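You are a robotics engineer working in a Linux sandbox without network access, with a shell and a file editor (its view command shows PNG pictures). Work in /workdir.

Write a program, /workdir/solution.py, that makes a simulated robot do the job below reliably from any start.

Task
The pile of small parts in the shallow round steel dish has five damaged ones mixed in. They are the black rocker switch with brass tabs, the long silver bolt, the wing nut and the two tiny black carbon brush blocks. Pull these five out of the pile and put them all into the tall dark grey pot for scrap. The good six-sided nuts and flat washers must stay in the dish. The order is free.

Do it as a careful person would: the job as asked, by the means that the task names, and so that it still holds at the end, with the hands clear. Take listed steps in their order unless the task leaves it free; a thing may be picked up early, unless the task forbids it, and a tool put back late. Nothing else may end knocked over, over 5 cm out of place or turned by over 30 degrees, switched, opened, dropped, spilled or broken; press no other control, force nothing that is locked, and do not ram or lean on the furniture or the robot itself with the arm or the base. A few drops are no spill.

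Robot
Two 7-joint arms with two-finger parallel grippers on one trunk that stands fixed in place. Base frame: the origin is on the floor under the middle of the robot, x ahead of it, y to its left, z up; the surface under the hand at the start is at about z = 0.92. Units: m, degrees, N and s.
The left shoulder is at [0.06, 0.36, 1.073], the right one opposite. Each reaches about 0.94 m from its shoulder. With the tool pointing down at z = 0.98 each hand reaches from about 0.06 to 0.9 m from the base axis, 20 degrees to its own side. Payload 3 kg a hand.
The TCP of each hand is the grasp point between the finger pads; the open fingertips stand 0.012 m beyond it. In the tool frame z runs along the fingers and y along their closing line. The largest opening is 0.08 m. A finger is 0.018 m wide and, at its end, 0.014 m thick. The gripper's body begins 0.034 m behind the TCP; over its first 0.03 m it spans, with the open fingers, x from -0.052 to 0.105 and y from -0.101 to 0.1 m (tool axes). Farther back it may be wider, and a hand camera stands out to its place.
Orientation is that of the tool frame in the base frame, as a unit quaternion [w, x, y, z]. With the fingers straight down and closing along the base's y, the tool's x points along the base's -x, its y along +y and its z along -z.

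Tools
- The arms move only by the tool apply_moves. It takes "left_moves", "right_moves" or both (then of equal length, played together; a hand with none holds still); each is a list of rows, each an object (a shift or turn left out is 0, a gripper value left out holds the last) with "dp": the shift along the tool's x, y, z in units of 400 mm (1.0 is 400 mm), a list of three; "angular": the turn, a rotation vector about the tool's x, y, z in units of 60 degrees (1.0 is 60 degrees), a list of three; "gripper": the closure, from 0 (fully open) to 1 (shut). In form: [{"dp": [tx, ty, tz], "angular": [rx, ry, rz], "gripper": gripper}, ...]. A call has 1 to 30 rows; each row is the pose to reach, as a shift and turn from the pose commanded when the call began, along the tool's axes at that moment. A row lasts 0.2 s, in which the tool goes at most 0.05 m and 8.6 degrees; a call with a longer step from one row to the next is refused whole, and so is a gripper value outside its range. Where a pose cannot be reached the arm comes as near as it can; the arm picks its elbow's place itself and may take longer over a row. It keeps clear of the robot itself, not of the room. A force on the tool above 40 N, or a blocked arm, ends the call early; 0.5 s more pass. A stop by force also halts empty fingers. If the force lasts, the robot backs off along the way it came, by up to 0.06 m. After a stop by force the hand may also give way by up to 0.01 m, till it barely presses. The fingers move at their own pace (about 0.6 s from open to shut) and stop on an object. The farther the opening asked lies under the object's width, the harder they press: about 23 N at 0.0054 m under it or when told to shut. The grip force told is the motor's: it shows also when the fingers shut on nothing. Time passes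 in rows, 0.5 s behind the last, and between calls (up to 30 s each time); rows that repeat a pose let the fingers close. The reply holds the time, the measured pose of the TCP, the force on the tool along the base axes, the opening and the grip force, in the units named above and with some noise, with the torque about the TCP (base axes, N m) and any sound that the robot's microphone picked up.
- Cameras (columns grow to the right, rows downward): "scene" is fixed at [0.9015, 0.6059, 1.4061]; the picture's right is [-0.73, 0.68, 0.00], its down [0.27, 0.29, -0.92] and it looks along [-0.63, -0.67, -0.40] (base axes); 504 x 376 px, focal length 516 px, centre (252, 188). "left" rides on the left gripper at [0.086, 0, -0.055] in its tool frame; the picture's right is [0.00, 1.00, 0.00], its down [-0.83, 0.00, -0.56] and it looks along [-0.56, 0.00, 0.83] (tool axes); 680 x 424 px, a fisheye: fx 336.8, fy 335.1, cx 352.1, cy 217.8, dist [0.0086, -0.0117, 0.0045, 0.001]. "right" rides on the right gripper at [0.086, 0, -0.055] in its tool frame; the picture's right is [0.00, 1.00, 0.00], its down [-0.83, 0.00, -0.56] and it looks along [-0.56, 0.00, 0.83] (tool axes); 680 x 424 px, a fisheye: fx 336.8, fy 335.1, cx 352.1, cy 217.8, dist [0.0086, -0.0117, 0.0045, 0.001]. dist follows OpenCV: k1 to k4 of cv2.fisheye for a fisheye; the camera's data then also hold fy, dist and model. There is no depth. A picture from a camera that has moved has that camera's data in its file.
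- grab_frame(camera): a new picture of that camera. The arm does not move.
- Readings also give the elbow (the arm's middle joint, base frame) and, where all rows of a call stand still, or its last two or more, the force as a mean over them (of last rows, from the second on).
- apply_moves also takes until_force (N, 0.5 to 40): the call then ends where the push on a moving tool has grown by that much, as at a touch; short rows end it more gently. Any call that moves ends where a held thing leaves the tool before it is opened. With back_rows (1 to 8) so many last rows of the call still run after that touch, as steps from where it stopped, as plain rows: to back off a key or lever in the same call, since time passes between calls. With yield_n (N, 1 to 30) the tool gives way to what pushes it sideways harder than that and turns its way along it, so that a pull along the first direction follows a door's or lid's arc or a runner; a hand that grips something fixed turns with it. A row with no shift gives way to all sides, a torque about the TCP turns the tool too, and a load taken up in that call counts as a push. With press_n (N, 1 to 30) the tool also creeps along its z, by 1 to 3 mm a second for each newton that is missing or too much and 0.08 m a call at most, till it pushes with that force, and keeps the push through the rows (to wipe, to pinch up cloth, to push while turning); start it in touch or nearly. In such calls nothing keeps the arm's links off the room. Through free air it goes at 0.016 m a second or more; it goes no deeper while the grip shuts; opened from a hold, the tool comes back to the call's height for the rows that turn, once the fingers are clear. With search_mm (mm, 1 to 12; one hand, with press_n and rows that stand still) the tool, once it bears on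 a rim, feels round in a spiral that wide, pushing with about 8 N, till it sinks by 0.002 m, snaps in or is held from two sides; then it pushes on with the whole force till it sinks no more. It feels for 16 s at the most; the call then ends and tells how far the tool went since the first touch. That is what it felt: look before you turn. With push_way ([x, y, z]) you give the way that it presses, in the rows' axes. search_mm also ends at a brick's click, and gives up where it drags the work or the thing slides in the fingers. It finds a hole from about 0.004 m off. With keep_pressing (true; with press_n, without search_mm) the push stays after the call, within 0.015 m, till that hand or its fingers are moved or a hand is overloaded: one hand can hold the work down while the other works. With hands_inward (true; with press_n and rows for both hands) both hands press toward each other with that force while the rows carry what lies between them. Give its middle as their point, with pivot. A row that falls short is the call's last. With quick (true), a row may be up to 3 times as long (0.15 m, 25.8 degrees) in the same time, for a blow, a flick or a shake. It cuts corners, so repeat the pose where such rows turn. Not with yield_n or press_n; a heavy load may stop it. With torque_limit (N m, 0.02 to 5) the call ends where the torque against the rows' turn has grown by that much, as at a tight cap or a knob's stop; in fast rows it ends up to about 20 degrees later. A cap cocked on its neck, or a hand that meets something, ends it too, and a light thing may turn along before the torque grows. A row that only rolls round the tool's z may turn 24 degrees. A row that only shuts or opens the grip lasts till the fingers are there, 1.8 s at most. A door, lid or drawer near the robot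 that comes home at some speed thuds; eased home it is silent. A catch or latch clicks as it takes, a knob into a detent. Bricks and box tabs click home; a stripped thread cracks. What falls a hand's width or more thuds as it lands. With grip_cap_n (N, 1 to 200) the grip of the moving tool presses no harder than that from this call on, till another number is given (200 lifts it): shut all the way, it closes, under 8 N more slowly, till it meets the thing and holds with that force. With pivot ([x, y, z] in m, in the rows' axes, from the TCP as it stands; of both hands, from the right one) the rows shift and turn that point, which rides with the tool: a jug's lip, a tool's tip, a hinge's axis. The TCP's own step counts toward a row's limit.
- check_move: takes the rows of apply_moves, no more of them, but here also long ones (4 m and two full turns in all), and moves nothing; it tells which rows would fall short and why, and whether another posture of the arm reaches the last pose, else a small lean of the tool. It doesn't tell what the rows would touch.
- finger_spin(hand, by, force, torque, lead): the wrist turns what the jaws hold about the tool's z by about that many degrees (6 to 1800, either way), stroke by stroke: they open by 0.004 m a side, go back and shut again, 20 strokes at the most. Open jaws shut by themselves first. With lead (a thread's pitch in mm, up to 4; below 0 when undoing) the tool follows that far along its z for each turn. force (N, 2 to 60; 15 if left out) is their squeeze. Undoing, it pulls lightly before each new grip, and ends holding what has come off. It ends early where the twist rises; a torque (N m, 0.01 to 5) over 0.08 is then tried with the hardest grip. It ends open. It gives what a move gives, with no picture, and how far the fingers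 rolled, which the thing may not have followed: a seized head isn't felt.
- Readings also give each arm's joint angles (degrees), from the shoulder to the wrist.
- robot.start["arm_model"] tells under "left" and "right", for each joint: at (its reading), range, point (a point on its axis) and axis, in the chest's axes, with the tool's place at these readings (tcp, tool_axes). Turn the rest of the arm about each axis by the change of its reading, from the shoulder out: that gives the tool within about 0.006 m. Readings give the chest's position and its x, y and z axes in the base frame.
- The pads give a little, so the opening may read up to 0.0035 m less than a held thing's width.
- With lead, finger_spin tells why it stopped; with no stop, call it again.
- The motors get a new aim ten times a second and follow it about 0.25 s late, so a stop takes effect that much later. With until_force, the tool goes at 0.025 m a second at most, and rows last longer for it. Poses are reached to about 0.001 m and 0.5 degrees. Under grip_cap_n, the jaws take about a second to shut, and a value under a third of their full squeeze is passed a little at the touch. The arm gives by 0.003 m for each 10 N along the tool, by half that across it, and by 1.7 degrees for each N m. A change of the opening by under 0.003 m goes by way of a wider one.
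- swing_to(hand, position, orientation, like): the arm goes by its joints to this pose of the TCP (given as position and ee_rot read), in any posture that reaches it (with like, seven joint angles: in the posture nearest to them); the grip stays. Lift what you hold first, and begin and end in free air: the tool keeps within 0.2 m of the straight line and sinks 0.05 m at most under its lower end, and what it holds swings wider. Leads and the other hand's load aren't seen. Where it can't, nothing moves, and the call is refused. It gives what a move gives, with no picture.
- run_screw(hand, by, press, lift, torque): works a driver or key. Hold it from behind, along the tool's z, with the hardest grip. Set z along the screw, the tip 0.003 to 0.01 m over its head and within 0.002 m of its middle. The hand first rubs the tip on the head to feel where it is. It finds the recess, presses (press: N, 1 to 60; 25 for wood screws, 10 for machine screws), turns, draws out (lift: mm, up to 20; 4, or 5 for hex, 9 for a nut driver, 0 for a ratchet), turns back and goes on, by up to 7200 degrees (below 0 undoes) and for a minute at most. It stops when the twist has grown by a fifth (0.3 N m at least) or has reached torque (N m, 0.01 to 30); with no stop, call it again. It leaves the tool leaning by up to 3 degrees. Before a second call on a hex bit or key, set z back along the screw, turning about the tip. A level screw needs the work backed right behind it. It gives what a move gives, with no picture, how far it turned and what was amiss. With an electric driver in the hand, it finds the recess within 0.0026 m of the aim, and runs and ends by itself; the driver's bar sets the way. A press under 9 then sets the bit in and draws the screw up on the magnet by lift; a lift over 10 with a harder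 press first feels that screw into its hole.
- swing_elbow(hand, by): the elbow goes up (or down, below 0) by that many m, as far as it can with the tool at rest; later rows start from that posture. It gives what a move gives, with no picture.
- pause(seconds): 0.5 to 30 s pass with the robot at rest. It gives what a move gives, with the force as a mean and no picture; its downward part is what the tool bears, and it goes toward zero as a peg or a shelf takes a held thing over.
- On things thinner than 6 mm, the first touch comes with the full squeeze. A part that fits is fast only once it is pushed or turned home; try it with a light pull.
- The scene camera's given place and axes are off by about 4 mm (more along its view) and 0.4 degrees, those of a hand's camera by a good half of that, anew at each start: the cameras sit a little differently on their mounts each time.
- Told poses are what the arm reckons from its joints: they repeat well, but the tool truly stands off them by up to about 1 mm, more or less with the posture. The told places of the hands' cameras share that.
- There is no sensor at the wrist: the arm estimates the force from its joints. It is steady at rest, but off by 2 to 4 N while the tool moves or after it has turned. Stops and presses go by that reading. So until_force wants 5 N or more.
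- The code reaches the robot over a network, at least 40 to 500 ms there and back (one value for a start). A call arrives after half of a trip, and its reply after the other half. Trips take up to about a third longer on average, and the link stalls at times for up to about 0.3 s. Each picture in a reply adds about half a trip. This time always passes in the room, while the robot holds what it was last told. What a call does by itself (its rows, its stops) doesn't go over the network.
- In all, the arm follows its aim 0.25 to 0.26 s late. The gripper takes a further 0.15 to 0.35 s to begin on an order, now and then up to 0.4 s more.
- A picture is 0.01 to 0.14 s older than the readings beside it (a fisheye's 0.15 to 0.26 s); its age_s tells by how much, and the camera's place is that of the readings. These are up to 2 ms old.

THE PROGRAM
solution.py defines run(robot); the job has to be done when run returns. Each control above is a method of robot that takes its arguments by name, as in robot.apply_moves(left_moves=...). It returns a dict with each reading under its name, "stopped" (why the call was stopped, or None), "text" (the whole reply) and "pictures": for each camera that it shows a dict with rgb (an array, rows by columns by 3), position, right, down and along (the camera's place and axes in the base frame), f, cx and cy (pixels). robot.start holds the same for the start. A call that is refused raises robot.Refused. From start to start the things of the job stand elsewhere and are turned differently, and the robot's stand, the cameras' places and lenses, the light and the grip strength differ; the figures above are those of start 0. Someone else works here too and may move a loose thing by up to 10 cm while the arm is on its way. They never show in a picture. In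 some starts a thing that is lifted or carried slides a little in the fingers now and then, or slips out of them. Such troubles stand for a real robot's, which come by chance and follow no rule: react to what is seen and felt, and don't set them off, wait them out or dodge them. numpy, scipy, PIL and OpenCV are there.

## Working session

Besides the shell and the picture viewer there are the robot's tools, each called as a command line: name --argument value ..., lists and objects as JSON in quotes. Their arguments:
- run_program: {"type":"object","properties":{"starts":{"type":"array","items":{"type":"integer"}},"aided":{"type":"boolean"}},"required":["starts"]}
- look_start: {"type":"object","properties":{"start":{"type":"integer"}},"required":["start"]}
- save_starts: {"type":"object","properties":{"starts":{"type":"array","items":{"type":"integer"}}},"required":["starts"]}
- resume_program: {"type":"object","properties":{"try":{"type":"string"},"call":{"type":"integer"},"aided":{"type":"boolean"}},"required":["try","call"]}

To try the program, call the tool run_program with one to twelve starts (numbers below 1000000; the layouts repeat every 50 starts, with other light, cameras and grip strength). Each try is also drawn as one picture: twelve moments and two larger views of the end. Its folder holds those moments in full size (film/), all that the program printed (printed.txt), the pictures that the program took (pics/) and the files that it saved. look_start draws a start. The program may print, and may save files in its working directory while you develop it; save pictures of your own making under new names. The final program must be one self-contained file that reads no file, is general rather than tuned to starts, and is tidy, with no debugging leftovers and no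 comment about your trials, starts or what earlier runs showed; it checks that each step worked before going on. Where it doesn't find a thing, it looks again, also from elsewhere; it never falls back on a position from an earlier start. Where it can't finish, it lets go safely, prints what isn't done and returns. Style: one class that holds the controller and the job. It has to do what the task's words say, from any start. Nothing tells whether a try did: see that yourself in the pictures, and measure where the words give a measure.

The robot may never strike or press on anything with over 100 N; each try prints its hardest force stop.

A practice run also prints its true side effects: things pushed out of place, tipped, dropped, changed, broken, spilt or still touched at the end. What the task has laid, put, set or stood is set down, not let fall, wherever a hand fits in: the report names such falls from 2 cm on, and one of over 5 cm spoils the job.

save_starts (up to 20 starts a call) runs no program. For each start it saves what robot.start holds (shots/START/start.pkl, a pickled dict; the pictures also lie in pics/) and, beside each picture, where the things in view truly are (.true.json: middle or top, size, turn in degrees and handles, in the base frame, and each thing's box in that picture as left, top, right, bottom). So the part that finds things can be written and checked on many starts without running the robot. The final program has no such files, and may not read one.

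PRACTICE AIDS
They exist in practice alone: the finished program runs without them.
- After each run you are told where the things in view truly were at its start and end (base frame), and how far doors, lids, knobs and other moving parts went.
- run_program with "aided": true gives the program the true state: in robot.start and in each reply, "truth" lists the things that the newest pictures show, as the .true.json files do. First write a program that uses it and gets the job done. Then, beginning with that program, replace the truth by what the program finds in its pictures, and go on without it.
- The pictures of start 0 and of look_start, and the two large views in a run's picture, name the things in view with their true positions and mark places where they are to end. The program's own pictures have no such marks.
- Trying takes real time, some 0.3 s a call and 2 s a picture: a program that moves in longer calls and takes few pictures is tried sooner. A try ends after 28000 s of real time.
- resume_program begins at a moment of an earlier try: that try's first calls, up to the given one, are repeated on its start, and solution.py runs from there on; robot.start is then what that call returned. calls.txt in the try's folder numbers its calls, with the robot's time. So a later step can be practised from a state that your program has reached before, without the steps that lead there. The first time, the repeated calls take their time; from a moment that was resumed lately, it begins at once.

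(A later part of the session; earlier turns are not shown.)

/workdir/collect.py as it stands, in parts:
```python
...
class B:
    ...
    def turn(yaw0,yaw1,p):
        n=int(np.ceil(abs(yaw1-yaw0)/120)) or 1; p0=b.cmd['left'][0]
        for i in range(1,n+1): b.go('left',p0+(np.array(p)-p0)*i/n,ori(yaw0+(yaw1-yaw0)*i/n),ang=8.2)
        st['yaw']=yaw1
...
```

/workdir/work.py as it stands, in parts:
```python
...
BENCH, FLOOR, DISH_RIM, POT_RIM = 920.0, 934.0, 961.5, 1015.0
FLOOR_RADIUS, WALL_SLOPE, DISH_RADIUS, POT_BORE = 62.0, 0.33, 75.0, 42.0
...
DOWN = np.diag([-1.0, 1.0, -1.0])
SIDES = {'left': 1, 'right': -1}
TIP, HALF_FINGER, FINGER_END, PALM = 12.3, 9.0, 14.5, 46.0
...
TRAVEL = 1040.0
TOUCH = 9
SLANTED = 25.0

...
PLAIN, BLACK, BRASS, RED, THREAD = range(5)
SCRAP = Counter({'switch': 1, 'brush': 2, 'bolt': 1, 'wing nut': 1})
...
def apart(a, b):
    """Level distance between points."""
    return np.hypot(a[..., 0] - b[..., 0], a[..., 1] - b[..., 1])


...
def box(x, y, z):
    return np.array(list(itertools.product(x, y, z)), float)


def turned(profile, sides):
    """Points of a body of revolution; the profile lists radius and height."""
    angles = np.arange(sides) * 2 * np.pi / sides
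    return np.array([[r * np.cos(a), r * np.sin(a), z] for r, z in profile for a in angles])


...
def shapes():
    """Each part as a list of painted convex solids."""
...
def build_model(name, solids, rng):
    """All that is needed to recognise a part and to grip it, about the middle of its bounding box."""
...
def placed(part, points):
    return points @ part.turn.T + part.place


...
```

View /workdir/v/lay.png

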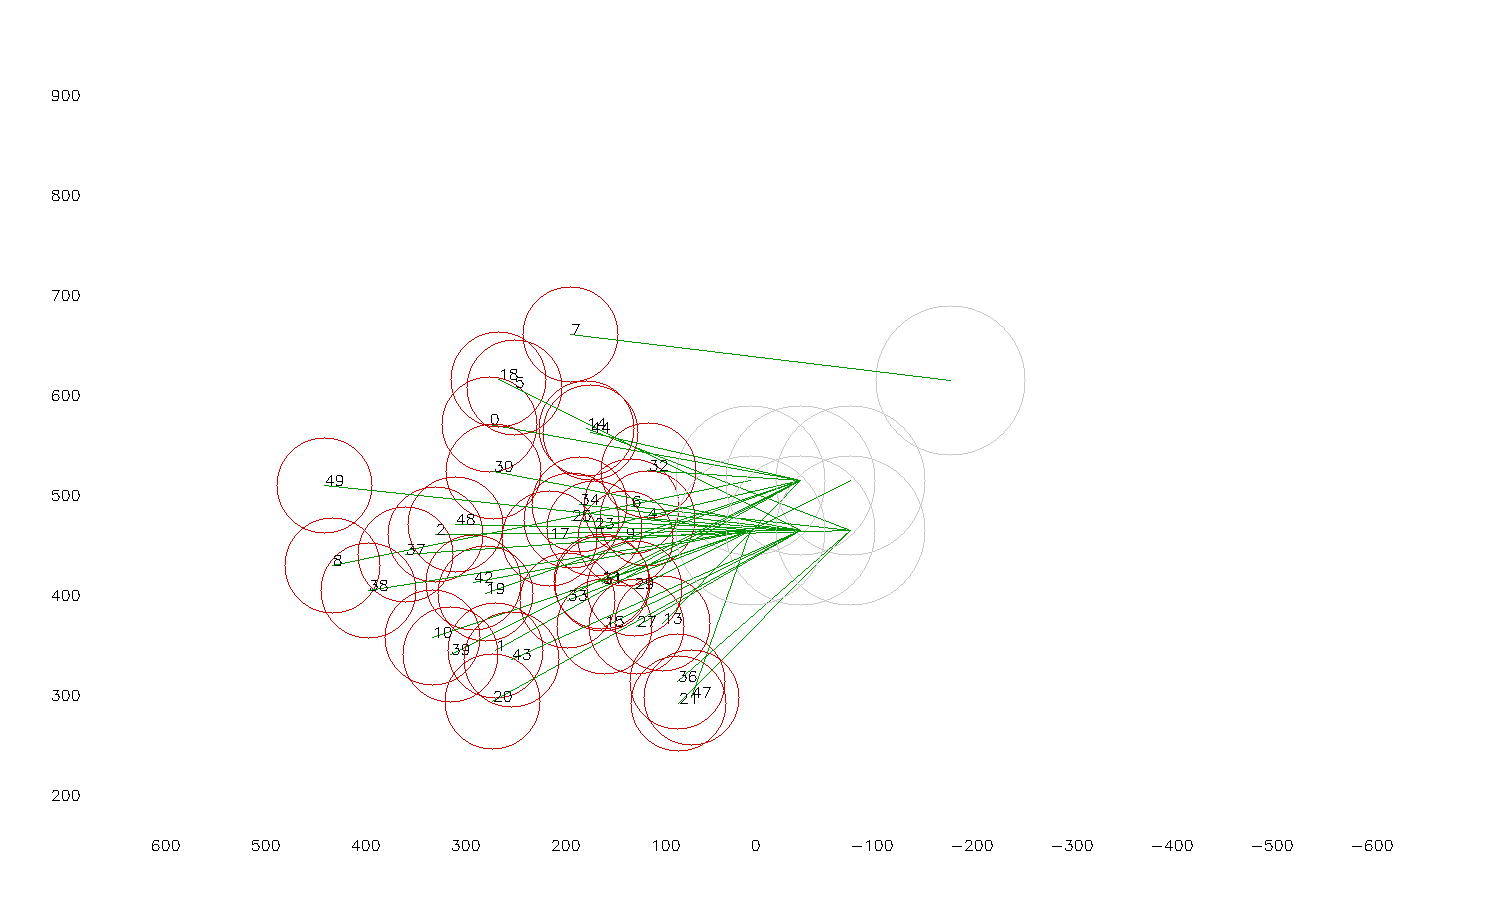

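View /workdir/start0/pics/000_scene.png

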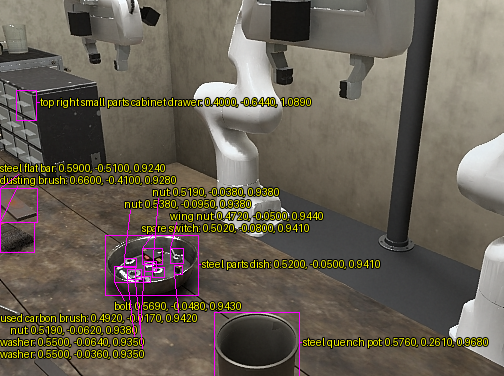

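```bash
cd /workdir; cp -r src src_v1; cat > src/c_plan.py <<'E'
# ---- Planning grips ----

def tool_axes(angles):
    """The tool's axes as columns, for yaw, pitch and roll counted from fingers straight down."""
    return Rotation.from_euler('ZYX', angles, degrees=True).as_matrix() @ DOWN


def shoulder(hand):
    return np.array([60, 360 * SIDES[hand], 1073.0])


def bearing(hand, point):
    x, y = np.subtract(point[:2], shoulder(hand)[:2])
    return np.degrees(np.arctan2(y, x))


def easy_yaw(hand, point):
    """The yaw at which the last wrist joint is in the middle of its range."""
    return bearing(hand, point) - 50 * SIDES[hand]


def spare_reach(hand, tcp, axes):
    """By how much the wrist could be farther from the shoulder."""
    return 795 - np.linalg.norm(tcp - 215 * axes[..., 2] - shoulder(hand), axis=-1)


def clear_height(angles):
    """The height of the TCP at which the hand, leaning as it does, passes over the pot."""
    return TRAVEL + 120 * (tool_axes(angles)[:2, 2] ** 2).sum()


def finger_thickness(height):
    return FINGER_END + (height - 27).clip(0, 9) * 0.95 + (height - 36).clip(0, 9) * 0.4


def hand_gap(x, y, height, opening):
    """Distance of points, given across the tool and by their height over the fingertips, from the whole hand."""
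    fingers = [np.abs(x) - HALF_FINGER, np.abs(y) - opening / 2 - finger_thickness(height), -height]
    palm = [np.abs(x) - 11 - height / 4, np.abs(y) - 106, PALM - 3 - height]
    camera_arm = [np.abs(x - 29) - 87, np.abs(y) - 22, PALM + 5 - height]
    return np.min([np.max(block, 0) for block in (fingers, palm, camera_arm)], 0)


def ground_gap(points, dish):
    """Distance of points from the dish and the bench."""
    radius, z = apart(points, dish), points[..., 2]
    inside = np.minimum(z - FLOOR - 0.5, np.maximum(FLOOR_RADIUS + WALL_SLOPE * (z - FLOOR) - radius, z - DISH_RIM - 1))
    outside = np.minimum(z - BENCH - 0.5, np.maximum(radius - FLOOR_RADIUS - 5 - WALL_SLOPE * (z - FLOOR), z - DISH_RIM - 1))
    return np.maximum(np.where(radius < DISH_RADIUS, inside, -99), outside)


def relief(part):
    """The edge points of a part that a finger can meet from above, with their paint."""
    edges = part.model.edges
    upward = np.maximum(edges[:, 6:9] @ part.turn[2], edges[:, 9:12] @ part.turn[2])
    points = np.column_stack([placed(part, edges[:, :3]), edges[:, 13]])[upward > -0.3]
    points = points[np.argsort(-points[:, 2])]
    return points[np.unique((points[:, :3] // 1.5).astype(int), axis=0, return_index=True)[1]].astype(F)


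def surroundings(part, parts, dish, pot, hand, failed):
    """All that a grip on the part, or a touch on it, has to reckon with."""
    own, sites = relief(part), part.model.sites.copy()
    others = np.vstack([relief(other) for other in parts if other is not part] + [own[own[:, 3] == RED]])
    others = np.vstack([others[apart(others, part.place) < part.model.size + 45], np.zeros(4)])
    sites[:, :3], sites[:, 3:6] = placed(part, sites[:, :3]), sites[:, 3:6] @ part.turn.T
    sites = sites[np.argsort(np.abs(sites[:, 5]).clip(0.6), kind='stable')[:200]]
    rims = np.vstack([turned([(DISH_RADIUS - 4, DISH_RIM), (DISH_RADIUS, DISH_RIM)], 72) + [*dish, 0],
                      turned([(50, z) for z in np.linspace(BENCH + 5, POT_RIM, 5)], 36) + [*pot, 0]])
    return SimpleNamespace(part=part, own=own, others=others, sites=sites, rims=rims[apart(rims, part.place) < 190],
                           dish=dish, pot=pot, hand=hand, failed=failed)


def risk(gap, scale):
    """Is 1 where a gap just closes, fades as it widens and grows steadily where things overlap."""
    return np.where(gap > 0, np.exp(-gap.clip(0) / scale), 1 - gap / scale)


def finger_frames(rows):
    """Matrices that give points by x and y across the tool and by their height over the fingertips.

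    A row is a pose of the hand: the point midway between the fingertips, yaw, pitch, roll and the opening.
    """
    ways = (tool_axes(rows[:, 3:6]) * [1, 1, -1]).transpose(2, 0, 1)
    return np.concatenate([ways, -(ways * rows[:, :3]).sum(-1, keepdims=True)], -1).astype(F)


def local(frames, points):
    return frames @ np.vstack([points[:, :3].T, np.ones(len(points))]).astype(F)


def passing_risk(frames, points, inner, outer):
    """The risk that fingers which fill the band from inner to outer on both sides come down on any of the points."""
    x, y, height = local(frames, points)
    beside = np.maximum(inner.astype(F) - np.abs(y), np.abs(y) - outer.astype(F) - finger_thickness(height))
    return risk(np.maximum(np.maximum(np.abs(x) - HALF_FINGER, beside), 1.5 - 2 * height).min(1) - 0.4, 0.9)


def rate_poses(rows, frames, scene):
    """The risk that the hand meets the dish, the pot or the bench, or that the arm falls short."""
    tips, axes, half = rows[:, :3], tool_axes(rows[:, 3:6]), rows[:, 6:] / 2
    corners = box([-HALF_FINGER, HALF_FINGER], [-1, 1], [0]) * np.hstack([half * 0 + 1, half + FINGER_END, half])[:, None]
    body = np.vstack([box([-20, 20], [-103, 103], [-PALM]), box([-55, 112], [-19, 19], [-PALM - 8])])
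    terms = {}
    terms['ground'] = risk(ground_gap(tips[:, None] + corners @ axes.transpose(0, 2, 1), scene.dish).min(1) + 0.7, 0.5)
    terms['rims'] = risk(np.minimum(hand_gap(*local(frames, scene.rims), 2 * half.astype(F)).min(1, initial=99) - 0.5,
                                    (body @ axes[:, 2].T).min(0) + tips[:, 2] - BENCH - 22), 0.9)
    twist = np.abs((rows[:, 3] - easy_yaw(scene.hand, scene.part.place) + 180) % 360 - 180)
    terms['lean'] = 0.12 * ((rows[:, 4:6] / 25) ** 2).sum(1)
    terms['arm'] = 0.0002 * twist + risk(145 - twist, 3) + risk(spare_reach(scene.hand, tips - TIP * axes[..., 2], axes), 4)
    return terms


def repetition(rows, earlier):
    """A cost for poses like those that have been tried in vain."""
    return sum(0.6 * np.exp(-((rows[:, :3] - old[:3]) ** 2).sum(1) / 16 - 6 * np.sin(np.radians(rows[:, 3] - old[3])) ** 2)
               for old in earlier) + 0 * rows[:, 0]


def rate_grips(rows, scene):
    """The risk of each grip, with the least and the greatest width that the fingers may meet."""
    frames, half = finger_frames(rows), rows[:, 6:] / 2

    # The pads have to cover two opposite faces and meet them squarely.
    x, y, height = local(frames, scene.sites)
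    covered = np.minimum(HALF_FINGER - np.abs(x), np.minimum(height, 22 - height))
    hold = 1.3 * risk(covered, 1.3) + 5 * (1 - np.abs(frames[1, :, :3] @ scene.sites[:, 3:6].T)) + scene.sites[:, 7]
    width = scene.sites[hold.argmin(1), 6]
    terms = {'hold': hold.min(1)}

    # The part should lie midway between them and leave room to go into the pot with the fingers.
    x, y, height = local(frames, scene.own)
    between = (np.abs(x) < HALF_FINGER + 1.2) & (height > -1.2)
    low, high = np.where(between, y, 50).min(1), np.where(between, y, -50).max(1)
    span = np.maximum(high - low, width)
    terms['fit'] = risk(rows[:, 6] - span - 1.2, 0.7) + 0.09 * (span - width) + 0.002 * (rows[:, 6] - width)
    terms['bulk'] = risk(72 - np.maximum(y.max(1), half[:, 0] + 18) - np.maximum(-y.min(1), half[:, 0] + 18), 3)
    terms['push'] = 0.025 * (np.maximum(high, -low) - half[:, 0]).clip(0) + 0.004 * np.abs(high + low)

    # The fingers must pass the part on the way down, and meet nothing else even while they close.
    terms['entry'] = passing_risk(frames, scene.own, half - 0.7, half)
    terms['others'] = passing_risk(frames, scene.others, width[:, None] / 2, half)
    terms.update(rate_poses(rows, frames, scene), tried=repetition(rows, scene.failed))
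    scene.terms = terms
    return sum(terms.values()), width, span


def rate_drags(rows, scene, way):
    """The risk of each pose for setting a fingertip on top of the part and drawing it along the way."""
    frames, half = finger_frames(rows), rows[:, 6:] / 2
    x, y, height = local(frames, scene.own)
    covered = np.minimum(HALF_FINGER - np.abs(x), FINGER_END / 2 - np.abs(np.abs(y) - half - FINGER_END / 2))
    contact = 0.6 * risk(covered, 2) + 0.5 * np.abs(height) + 0.015 * apart(scene.own, scene.part.place)
    terms = {'contact': contact.min(1) + 0.5 * np.where(covered > -1, height, 0).max(1).clip(0) + 0.003 * rows[:, 6]}
    terms['others'] = passing_risk(frames, scene.others, half, half)
    terms.update(rate_poses(rows, frames, scene), tried=repetition(rows, scene.failed))
    ends = rows + [*way, 0, 0, 0, 0]
    terms['end'] = sum(rate_poses(ends, finger_frames(ends), scene).values())
    scene.terms = terms
    return sum(terms.values())


def least_risky(rate, rows, rng):
    """Improves the best of these poses, spread over all yaws, by random steps and returns the winner."""
    cost = rate(rows)
    for keep, tries, steps in ((72, 8, [1.5] * 10), (24, 16, [1] * 10), (6, 48, [0.7, 0.7, 0.5, 0.4, 0.3, 0.2, 0.2])):
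        order = np.argsort(cost)
        sector = rows[order, 3] % 360 // 30
        crowding = np.log(np.tril(sector[:, None] == sector).sum(1))
        rows = rows[order[np.argsort(cost[order] + 0.02 * keep * crowding)[:keep]]]
        for step in steps:
            kick = rng.normal(size=(keep, tries, 8)) * step * (rng.random((keep, tries, 8)) < 0.4)
            kick[:, 0] = 0
            shift, pads = kick[..., :3] * [1.5, 1, 1], kick[..., 3:5]
            shift[..., 1] += pads.mean(-1)
            shift = shift @ tool_axes(rows[:, 3:6]).transpose(0, 2, 1)
            trials = rows[:, None] + np.dstack([shift, kick[..., 5:] * 4, np.diff(pads)])
            trials[..., 4:] = trials[..., 4:].clip([-40, -35, 0], [40, 35, 80])
            costs = rate(trials.reshape(-1, 7)).reshape(keep, tries)
            rows, cost = trials[np.arange(keep), costs.argmin(1)], costs.min(1)
    return rows[cost.argmin()]


def plan_grip(scene, rng, count=3000):
    seeds = scene.sites[rng.integers(len(scene.sites), size=count)]
    x, y, z = (seeds[:, 3:6] * rng.choice([-1, 1], (count, 1))).T
    angles = np.column_stack([np.degrees(np.arctan2(-x, y)) + rng.normal(0, 5, count),
                              rng.normal(0, 15, count) * rng.integers(2, size=count),
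                              np.degrees(np.arcsin(z.clip(-0.6, 0.6))) * rng.uniform(0.4, 1, count)])
    tips = seeds[:, :3] + np.einsum('nij,nj->ni', tool_axes(angles), rng.uniform([-8, -3, 1.5], [8, 3, 8], (count, 3)))
    rows = np.column_stack([tips, angles, seeds[:, 6] + rng.uniform(3, 9, count)])
    row = least_risky(lambda rows: rate_grips(rows, scene)[0], rows, rng)
    (cost,), (width,), (span,) = rate_grips(row[None], scene)
    return SimpleNamespace(part=scene.part, row=row, cost=cost, way=None, width=width, span=span, terms=scene.terms)


def way_out(scene):
    """The level shift that takes a part to the most open place near it."""
    place = scene.part.place
    inside = apart(place, scene.dish) < FLOOR_RADIUS + 4 and place[2] > FLOOR
    ways = turned([(10 if inside else 45, 0)], 24)
    outline = scene.own[::8, :3] + ways[:, None]
    from_dish = apart(outline, scene.dish)
    gaps = [apart(outline[:, :, None], scene.others[::4]).min(-1) + 4, (apart(outline, scene.pot) - POT_BORE) / 3,
            FLOOR_RADIUS - from_dish if inside else from_dish - DISH_RADIUS]
    return ways[(risk(np.min(gaps, 0), 8).mean(1) + 0.001 * from_dish.mean(1)).argmin()]


def plan_drag(scene, rng, count=3000):
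    way = way_out(scene)
    tops = scene.own[scene.own[:, 2] > np.median(scene.own[:, 2])]
    angles = np.column_stack([rng.uniform(-180, 180, count), rng.normal(0, [10, 4], (count, 2))])
    opening = rng.uniform(-80, 160, count).clip(0, 80)
    offsets = rng.uniform([-8, 0, 0], [8, FINGER_END, 0], (count, 3)) + np.outer(opening, [0, 0.5, 0])
    offsets[:, 1] *= rng.choice([-1, 1], count)
    tips = tops[rng.integers(len(tops), size=count), :3] + np.einsum('nij,nj->ni', tool_axes(angles), offsets)
    row = least_risky(lambda rows: rate_drags(rows, scene, way), np.column_stack([tips, angles, opening]), rng)
    return SimpleNamespace(part=scene.part, row=row, cost=CRAMPED + rate_drags(row[None], scene, way)[0], way=way, terms=scene.terms)


def plan_release(load, opening, axes):
    """Where the TCP goes, from the middle of the pot's mouth, to be as deep as fingers and load safely fit.

    The load is given as points in the tool frame.
    """
    heights = np.arange(0, PALM + 1)
    fingers = np.array([[x, side * (opening / 2 + thickness), TIP - height] for x in (-HALF_FINGER, HALF_FINGER)
                        for side in (-1, 1) for height, thickness in zip(heights, finger_thickness(heights))])
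    points = (np.vstack([load, fingers]) @ axes.T).astype(F)
    deepest = min(PALM - TIP - 4 - 60 * np.hypot(*axes[:2, 2]), POT_RIM - BENCH - 30 + points[:, 2].min())
    for depth in np.arange(deepest, -TIP, -1):
        middle, radius = cv2.minEnclosingCircle(points[points[:, 2] < depth + 2, :2])
        if radius < POT_BORE - 4.5:
            break
    return np.array([-middle[0], -middle[1], -depth])


E
sed -i 's/^SLANTED = 25.0/CRAMPED, HOPELESS = 0.8, 3.5/' src/a_head.py
cat src/a_head.py src/b_eye.py src/c_plan.py > work.py
cat > t6.py <<'E'
import pickle, glob, time, sys
from work import *
np.set_printoptions(suppress=True,precision=1,linewidth=200); cv2.setNumThreads(1)
rng=np.random.default_rng(0)
M=[build_model(k,s,rng) for k,s in shapes().items()]
def show(g,dish):
    return '%-8s %.2f at %s ang %s op %.1f %s| %s'%(g.part.kind,g.cost,(g.row[:3]-[*dish,934]).round(1),((g.row[3:6]+180)%360-180).round(),g.row[6],'' if g.way is None else 'WAY %s'%g.way[:2].round(),' '.join('%s %.2f'%(k,v[0]) for k,v in g.terms.items() if v[0]>.045))
def load(e): return [SimpleNamespace(kind=M[i].kind,model=M[i],turn=t,place=p,score=s) for i,t,p,s in e['parts']]
if __name__=='__main__':
  for f,k in (('018_start1',0),('018_start4',2),('018_start27',1),('018_start9',3)):
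    e=pickle.load(open(f'runs/{f}/log.pkl','rb'))[k]; P=load(e); print(f)
    for p in P:
        if p.kind in SCRAP:
            t=time.time(); sc=surroundings(p,P,e['dish'],e['pot'],e['hand'],[]); g=plan_grip(sc,rng); print(show(g,e['dish']),'%.1fs'%(time.time()-t))
            if g.cost>CRAMPED: t=time.time(); print('   ',show(plan_drag(sc,rng),e['dish']),'%.1fs'%(time.time()-t))
E
export OMP_NUM_THREADS=1 OPENBLAS_NUM_THREADS=1; python3 t6.py; grep -n survey runs/018_start7/notes.txt | cut -c1-150 | head -14
```

```text
018_start1
switch   0.49 at [-18.5 -48.2   9.4] ang [-94. -13.   5.] op 25.0 | hold 0.20 fit 0.05 entry 0.06 rims 0.07 1.0s
brush    0.13 at [-28.   37.3   2. ] ang [-91.   0.  -0.] op 17.1 |  0.5s
wing nut 0.63 at [-47.7  11.8  10. ] ang [-83. -10.  -9.] op 11.3 | hold 0.16 fit 0.07 others 0.07 ground 0.14 rims 0.12 0.6s
bolt     0.61 at [47.8 -0.5  5.6] ang [-91.   1.   5.] op 15.9 | hold 0.21 entry 0.12 rims 0.18 0.6s
brush    1.03 at [-29.  -22.8  13.8] ang [-177.   25.    1.] op 18.2 | hold 0.48 fit 0.36 lean 0.12 0.6s
    brush    0.92 at [-28.7 -23.3  15.1] ang [-111.    3.    6.] op 0.0 WAY [-3. 10.]| contact 0.09 0.5s
018_start4
switch   0.49 at [-18.6 -48.4   9.9] ang [-94. -14.   3.] op 25.7 | hold 0.21 fit 0.06 entry 0.05 rims 0.06 0.6s
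bolt     0.78 at [47.9  5.9  7. ] ang [-90.  14.   3.] op 15.1 | hold 0.23 entry 0.15 others 0.06 rims 0.24 0.7s
brush    0.94 at [-40.1 -23.5  11.1] ang [ 0. 12. -8.] op 15.3 | hold 0.40 fit 0.36 0.4s
    brush    0.93 at [-40.2 -16.8  13.7] ang [-141.    4.    3.] op 0.0 WAY [-5.  9.]| contact 0.09 0.5s
018_start27
switch   0.50 at [-18.7 -48.3   9.7] ang [-95. -12.   3.] op 26.2 | hold 0.21 fit 0.07 rims 0.08 0.7s
brush    0.16 at [-27.9  37.7   2.7] ang [-93.   3.  -1.] op 17.4 | fit 0.05 0.4s
bolt     0.54 at [47.2 -0.5  5.1] ang [-91.   0.   4.] op 16.4 | hold 0.16 entry 0.12 rims 0.17 0.7s
brush    0.87 at [-40.1 -23.2  10.9] ang [180. -11.   8.] op 14.7 | hold 0.41 fit 0.31 0.4s
    brush    0.93 at [-28.1 -21.4  14.6] ang [-85.   1.   5.] op 0.1 WAY [-5.  9.]| contact 0.08 0.6s
018_start9
switch   0.49 at [-18.6 -48.    8.7] ang [-94. -11.   4.] op 25.4 | hold 0.19 fit 0.06 entry 0.05 others 0.06 rims 0.08 0.8s
brush    0.90 at [-40.2 -23.3  10.3] ang [180. -12.   8.] op 14.5 | hold 0.39 fit 0.32 entry 0.05 others 0.05 0.4s
    brush    0.94 at [-29.1 -22.4  14.7] ang [-108.    2.    7.] op 0.0 WAY [-5.  9.]| contact 0.10 0.5s
bolt     0.56 at [47.8 -0.2  5.6] ang [-91.   0.   4.] op 15.6 | hold 0.21 entry 0.11 rims 0.15 0.7s
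7:survey 0 call 26 t 46.7 at [0. 0.] swi47[-16,-30,7] was74 was71 was65 bru40[-28,33,8] nut54 win42[-48,0,9] nut46 bol34[48,2,7] nut46 bru28[-34,-27,7
20:survey 1 call 51 t 105.5 at [0. 0.] swi48[-16,-30,7] was72 was70 was65 bru40[-28,33,8] nut50 nut50 bol34[48,2,7] nut45 bru28[-34,-27,7]
32:survey 2 call 83 t 177.2 at [0. 0.] swi47[-16,-30,7] was69 was68 was62 nut48 nut47 bru28[-34,-27,7] bol31[48,2,7] nut42
43:survey 3 call 107 t 229.7 at [0. 0.] swi46[-16,-30,7] was69 was66 was60 nut51 nut49 nut44 bru27[-34,-27,7] bol30[48,2,7]
52:survey 4 call 128 t 280.0 at [0. 0.] swi45[-15,-30,7] was71 was70 was59 nut48 nut46 bol33[48,2,7] nut44 bru27[-34,-26,7]
63:survey 5 call 160 t 349.9 at [0. 0.] was71 was68 was61 bru37[-34,-26,7] nut51 nut48 nut47 bol32[48,1,7]
73:survey 6 call 190 t 417.2 at [0. 0.] was71 was68 was64 nut52 nut51 nut49 bol34[48,2,7]
82:survey 7 call 222 t 486.8 at [0. 0.] was71 was64 was59 nut55 nut50 nut44
83:survey 8 call 234 t 518.5 at [ 50. 377.] win30[59,318,-8] MISS:spar[35, 389, -3] MISS:bolt[61, 378, -1] MISS:worn[17, 389, -7] MISS:used[71, 364, -
84:survey 9 call 246 t 544.8 at [ 59. 318.] win37[59,318,-8] MISS:bolt[61, 378, -1] MISS:used[71, 364, -7]
89:survey 10 call 269 t 597.1 at [0. 0.] was69 was63 was59 nut51 nut49 nut45
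90:survey 11 call 281 t 623.5 at [ 59. 318.] win37[60,321,-8] MISS:bolt[62, 379, -1] MISS:used[71, 364, -7]
95:survey 12 call 304 t 675.0 at [0. 0.] was70 was63 was59 nut51 nut45 nut44
96:survey 13 call 316 t 705.2 at [ 60. 321.] win37[55,321,-8] MISS:bolt[62, 379, -1] MISS:used[71, 365, -7]
```

```bash
cd /workdir; python3 - <<'E'
import re
s=open('src/c_plan.py').read()
a=s.index('def ground_gap'); b=s.index('def relief')
s=s[:a]+'''def in_dish(part, dish):
    return apart(part.place, dish) < DISH_RADIUS and part.place[2] > FLOOR - 1


def ground_gap(points, dish, inside):
    """Distance of points from the dish's floor and wall, or else from the bench and the dish's outer side."""
    z = points[..., 2]
    outward = apart(points, dish) - FLOOR_RADIUS - WALL_SLOPE * (z - FLOOR)
    floor, wall = (FLOOR, -outward) if inside else (BENCH, outward - 5)
    return np.minimum(z - floor - 0.5, np.maximum(wall, z - DISH_RIM - 1))


'''+s[b:]
s=s.replace("axes.transpose(0, 2, 1), scene.dish).min(1)","axes.transpose(0, 2, 1), scene.dish, scene.inside).min(1)")
s=s.replace("dish=dish, pot=pot, hand=hand, failed=failed)","inside=in_dish(part, dish), dish=dish, pot=pot, hand=hand, failed=failed)")
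s=s.replace("""    place = scene.part.place
    inside = apart(place, scene.dish) < FLOOR_RADIUS + 4 and place[2] > FLOOR
    ways = turned([(10 if inside else 45, 0)], 24)""","""    ways = turned([(10 if scene.inside else 45, 0)], 24)""")
s=s.replace("from_dish if inside else","from_dish if scene.inside else")
open('src/c_plan.py','w').write(s)
E
cat src/a_head.py src/b_eye.py src/c_plan.py > work.py
cat >> t6.py <<'E'
  L=pickle.load(open('runs/018_start7/log.pkl','rb'))
  for k in (9,11,13):
    e=L[k];P=load(e)
    for p in P:
        if p.kind in SCRAP:
          for hand in SIDES:
            sc=surroundings(p,P,e['dish'],e['pot'],hand,[]); g=plan_grip(sc,rng); print(hand,'gap',apart(p.place,e['pot'])-48,show(g,e['pot']))
            print('   ',show(plan_drag(sc,rng),e['pot']))
E
export OMP_NUM_THREADS=1 OPENBLAS_NUM_THREADS=1; python3 t6.py
```

```text
018_start1
switch   0.54 at [-18.5 -37.4  12.5] ang [-90.  14.  -1.] op 24.5 | hold 0.32 entry 0.07 0.8s
brush    0.22 at [-28.   29.    6.5] ang [-90. -14.   0.] op 14.0 | hold 0.06 0.5s
wing nut 1.05 at [-46.3   8.2  13.3] ang [-80.  -0. -12.] op 8.8 | hold 0.55 fit 0.08 entry 0.22 ground 0.15 0.4s
    wing nut 0.98 at [-36.5   5.9   7.4] ang [152.  -5.   4.] op 0.0 WAY [9. 5.]| contact 0.12 0.5s
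bolt     1.88 at [ 32.9 -21.9   8.8] ang [-159.    8.  -10.] op 15.9 | hold 1.01 bulk 0.36 entry 0.32 ground 0.06 0.5s
    bolt     0.84 at [40.2  1.5 11.5] ang [-84.  -5.   4.] op 0.0 WAY [-5. -9.]|  0.6s
brush    1.03 at [-28.9 -22.9  13.9] ang [-178.   25.    1.] op 18.9 | hold 0.48 fit 0.36 lean 0.12 0.4s
    brush    0.92 at [-28.6 -23.   14.7] ang [-108.    1.    4.] op 0.0 WAY [-3. 10.]| contact 0.09 0.4s
018_start4
switch   0.52 at [-18.3 -32.6  13.1] ang [-89.  19.   4.] op 25.4 | hold 0.31 lean 0.07 0.6s
bolt     1.86 at [ 34.4 -23.2   9.6] ang [19. -6. 14.] op 12.1 | hold 1.03 bulk 0.40 entry 0.23 ground 0.08 0.6s
    bolt     0.86 at [40.5  5.1 11.9] ang [-129.   -4.    1.] op 0.3 WAY [-5. -9.]|  0.8s
brush    0.94 at [-40.2 -23.5  11.3] ang [-180.  -12.    9.] op 15.0 | hold 0.42 fit 0.36 0.4s
    brush    0.92 at [-28.8 -21.2  14.9] ang [-84.  -1.   6.] op 0.1 WAY [-5.  9.]| contact 0.09 0.5s
018_start27
switch   0.51 at [-17.4  -9.3   8.6] ang [-96.   1.   0.] op 26.7 | hold 0.30 fit 0.06 bulk 0.05 others 0.07 0.5s
brush    0.25 at [-27.8  23.5   7.1] ang [-94.  -2.   4.] op 18.7 | hold 0.12 fit 0.06 0.4s
bolt     1.81 at [ 32.5 -21.2   8.5] ang [-158.   11.  -10.] op 17.6 | hold 1.02 bulk 0.33 entry 0.25 ground 0.06 0.6s
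    bolt     0.85 at [39.6  3.7 11.7] ang [-111.   -4.    3.] op 0.0 WAY [-5. -9.]|  0.7s
brush    0.87 at [-40.1 -23.2  10.9] ang [180. -12.   8.] op 15.2 | hold 0.40 fit 0.31 0.3s
    brush    0.93 at [-28.  -22.4  14.5] ang [-88.   1.   5.] op 0.0 WAY [-5.  9.]| contact 0.09 0.4s
018_start9
switch   0.51 at [-17.6  -9.5   8.3] ang [-96.  -1.   0.] op 26.5 | hold 0.30 fit 0.06 others 0.08 0.6s
brush    0.90 at [-40.8 -23.2  11.3] ang [ 0. 17. -7.] op 15.1 | hold 0.40 fit 0.32 lean 0.06 0.3s
    brush    0.94 at [-29.6 -24.2  14.7] ang [-101.    1.    8.] op 0.0 WAY [-5.  9.]| contact 0.10 0.4s
bolt     1.81 at [ 33.  -23.7   8.7] ang [-157.    9.  -10.] op 13.1 | hold 1.13 bulk 0.30 entry 0.22 ground 0.06 0.4s
    bolt     0.86 at [37.6  4.3 11.3] ang [-92.  -4.   3.] op 4.8 WAY [-7.  7.]|  0.5s
left gap 15.899378290660735 wing nut 3.97 at [ 18.6 -57.1   5.6] ang [-90.  40. -10.] op 13.7 | hold 2.93 rims 0.66 lean 0.33
    wing nut 1.27 at [-14.3 -93.3  -2. ] ang [-49.  16.   5.] op 75.8 WAY [ -0. -45.]| contact 0.34 lean 0.06 end 0.06
right gap 15.899378290660735 wing nut 7.08 at [ 20.6 -71.9  -4.6] ang [105. -22.  -0.] op 20.2 | hold 1.71 rims 5.22 lean 0.09
    wing nut 1.24 at [ 29.8 -72.1  -2.2] ang [ 70. -16.  13.] op 3.8 WAY [ -0. -45.]| contact 0.19 rims 0.05 lean 0.09 end 0.10
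left gap 13.18115814473962 wing nut 4.58 at [ 19.6 -55.1   6.8] ang [-58.  40.  14.] op 19.4 | hold 3.43 rims 0.71 lean 0.34
    wing nut 1.29 at [ 65.7 -68.5  -1.8] ang [-96.  16.  -4.] op 74.4 WAY [ -0. -45.]| contact 0.36 lean 0.05 end 0.06
right gap 13.18115814473962 wing nut 4.28 at [ 16.1 -72.2  -5. ] ang [ 62. -16.  14.] op 17.2 | hold 3.26 fit 0.25 entry 0.07 ground 0.05 rims 0.54 lean 0.09
    wing nut 1.25 at [ -4.3 -88.6  -2.9] ang [133. -15.  -6.] op 55.5 WAY [ -0. -45.]| contact 0.31 lean 0.05 end 0.06
left gap 12.056897885755973 wing nut 4.95 at [ 14.9 -55.    7.5] ang [-62.  40.  15.] op 22.0 | hold 3.82 rims 0.73 lean 0.35
    wing nut 1.34 at [-22.  -89.5  -2.2] ang [-54.  18.   5.] op 80.0 WAY [ -0. -45.]| contact 0.38 lean 0.06 end 0.07
right gap 12.056897885755973 wing nut 5.60 at [ 13.7 -55.1   5.5] ang [-53.  40.  14.] op 22.0 | hold 2.68 rims 2.22 lean 0.34 arm 0.28
    wing nut 1.30 at [-15.3 -85.5  -3.5] ang [124. -16.  -6.] op 63.5 WAY [ -0. -45.]| contact 0.35 lean 0.05 end 0.06
```

```bash
cd /workdir; grep -h "plan wing" runs/018_start*/notes.txt | cut -c1-190 | awk 'NR%3==1' | head -14; grep -h -A3 "plan switch" runs/018_start{1,4,9}/notes.txt | grep "plan switch"| cut -c1-190 | head -5; grep -h "pick" runs/018_start{1,4,9,11,20,22,27,33,36,47,48}/notes.txt | awk '{k=$2; if(k=="wing"){print k,$4,$5,$6}else{print k,$3,$4,$5}}' | sort | tr '\n' ';'
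```

```text
   plan wing nut 0.69 at [-45.9   6.7  10.2] ang [-87.   1. -10.] op 7.9 sl -0.22 w 3.3/3.5 | hold 0.36 entry 0.13 ground 0.10
   plan wing nut 0.66 at [-44.9   9.6  10. ] ang [-85.   3. -11.] op 8.8 sl -0.40 w 3.0/3.6 | hold 0.27 entry 0.14 fit 0.06 ground 0.09 lean 0.06
   plan wing nut 0.69 at [-45.2   9.1  11.9] ang [-84.  -2. -11.] op 8.9 sl -0.17 w 2.9/3.5 | hold 0.33 entry 0.14 fit 0.07 ground 0.08
   plan wing nut 0.73 at [-44.8   8.8  10.6] ang [-82.   7.  -8.] op 9.1 sl -0.40 w 3.0/3.5 | hold 0.35 entry 0.15 fit 0.06 ground 0.08 lean 0.06
   plan wing nut 0.61 at [-44.1   9.4   9.8] ang [94. -3. 10.] op 10.3 sl 0.40 w 3.0/3.6 | hold 0.25 entry 0.11 fit 0.06 ground 0.08 lean 0.06
   plan wing nut 6.12 at [ 57.8 327.7  10.3] ang [-52.  40.  15.] op 19.5 sl -0.05 w 8.0/8.0 | hold 4.72 rims 0.80 lean 0.36 arm 0.21
   plan wing nut 4.77 at [ 51.6 291.8  -8.6] ang [131. -11.  -5.] op 25.2 sl 0.28 w 18.0/18.0 | hold 4.32 entry 0.25 rims 0.06 lean 0.06
   plan wing nut 5.78 at [ 49.  323.7   7.7] ang [-43.  39.  14.] op 16.8 sl -0.20 w 8.0/8.0 | hold 4.38 rims 0.99 lean 0.34
   plan wing nut 18.13 at [248.8 442.9  11.3] ang [-165.   40.  -15.] op 11.1 sl 0.00 w 2.9/3.3 | hold 0.58 fit 0.05 rims 0.26 lean 0.35 arm 16.86
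   plan wing nut 15.16 at [193.8 444.1   7. ] ang [-135.   33.    3.] op 17.1 sl 0.40 w 3.1/5.7 | hold 0.81 fit 0.26 others 0.07 rims 0.30 lean 0.25 arm 13.42
   plan wing nut 0.72 at [-45.9   9.6  10.8] ang [-88.   7. -12.] op 8.7 sl -0.18 w 2.9/3.7 | hold 0.33 entry 0.12 fit 0.09 ground 0.09 lean 0.06
   plan switch   0.50 at [-18.7 -31.8  13.6] ang [-88.  24.   6.] op 25.0 sl 0.03 w 17.4/17.4 | hold 0.28 lean 0.12
   plan switch   0.49 at [-17.5  -9.4   8.5] ang [-96.  -0.   0.] op 25.8 sl -0.00 w 17.4/17.8 | hold 0.28 fit 0.06 others 0.09
   plan switch   0.48 at [-17.5  -9.3   8.5] ang [-96.   0.  -0.] op 26.1 sl 0.00 w 17.4/17.8 | hold 0.30 fit 0.06 others 0.07
   plan switch   0.49 at [-17.6  -9.2   8.9] ang [-96.   1.  -0.] op 25.2 sl 0.01 w 17.4/17.8 | hold 0.30 fit 0.05 others 0.08
   plan switch   0.49 at [-18.5 -37.6  12.2] ang [-90.  15.  -0.] op 23.8 sl 0.05 w 17.4/17.4 | hold 0.28 entry 0.05 lean 0.05
bolt 0.69 FAILED call;bolt 0.75 FAILED call;bolt 0.79 OK 8.3;bolt 0.80 FAILED call;bolt 0.83 FAILED call;bolt 0.84 FAILED call;bolt 0.86 FAILED call;bolt 0.88 OK 8.5;bolt 0.89 FAILED call;bolt 0.89 OK 8.5;bolt 0.90 FAILED call;bolt 0.90 OK 8.5;bolt 0.97 OK 8.4;bolt 0.97 OK 8.4;bolt 1.01 OK 8.3;bolt 1.05 OK 8.2;bolt 1.06 FAILED call;bolt 1.06 OK 8.0;bolt 1.07 OK 8.5;bolt 1.13 OK 8.4;brush 0.16 OK 4.9;brush 0.16 OK 5.1;brush 0.16 OK 5.2;brush 0.17 OK 4.8;brush 0.17 OK 5.0;brush 0.21 OK 4.8;brush 0.21 OK 4.8;brush 0.22 OK 4.8;brush 0.23 OK 4.9;brush 0.24 OK 4.8;brush 0.24 OK 5.2;brush 0.25 OK 4.7;brush 0.25 OK 4.9;brush 0.25 OK 4.9;brush 0.26 OK 5.0;brush 0.26 OK 5.0;brush 0.28 OK 5.1;brush 0.35 OK 3.8;brush 0.35 OK 3.9;brush 0.35 OK 4.2;brush 0.35 OK 4.2;brush 0.36 OK 5.1;switch 0.45 OK 16.8;switch 0.47 OK 16.8;switch 0.47 OK 17.0;switch 0.48 OK 16.4;switch 0.48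 OK 16.7;switch 0.48 OK 16.8;switch 0.48 OK 16.8;switch 0.48 OK 17.3;switch 0.49 OK 16.6;switch 0.49 OK 16.7;switch 0.49 OK 17.0;wing 0.31 OK 2.4;wing 0.61 OK 2.3;wing 0.62 OK 2.2;wing 0.65 OK 2.4;wing 0.66 OK 2.2;wing 0.69 FAILED call;wing 0.69 OK 2.2;wing 0.70 OK 2.0;wing 0.72 OK 1.9;wing 0.73 OK 2.1;wing 0.74 OK 2.1;wing 0.87 OK 2.0;
```

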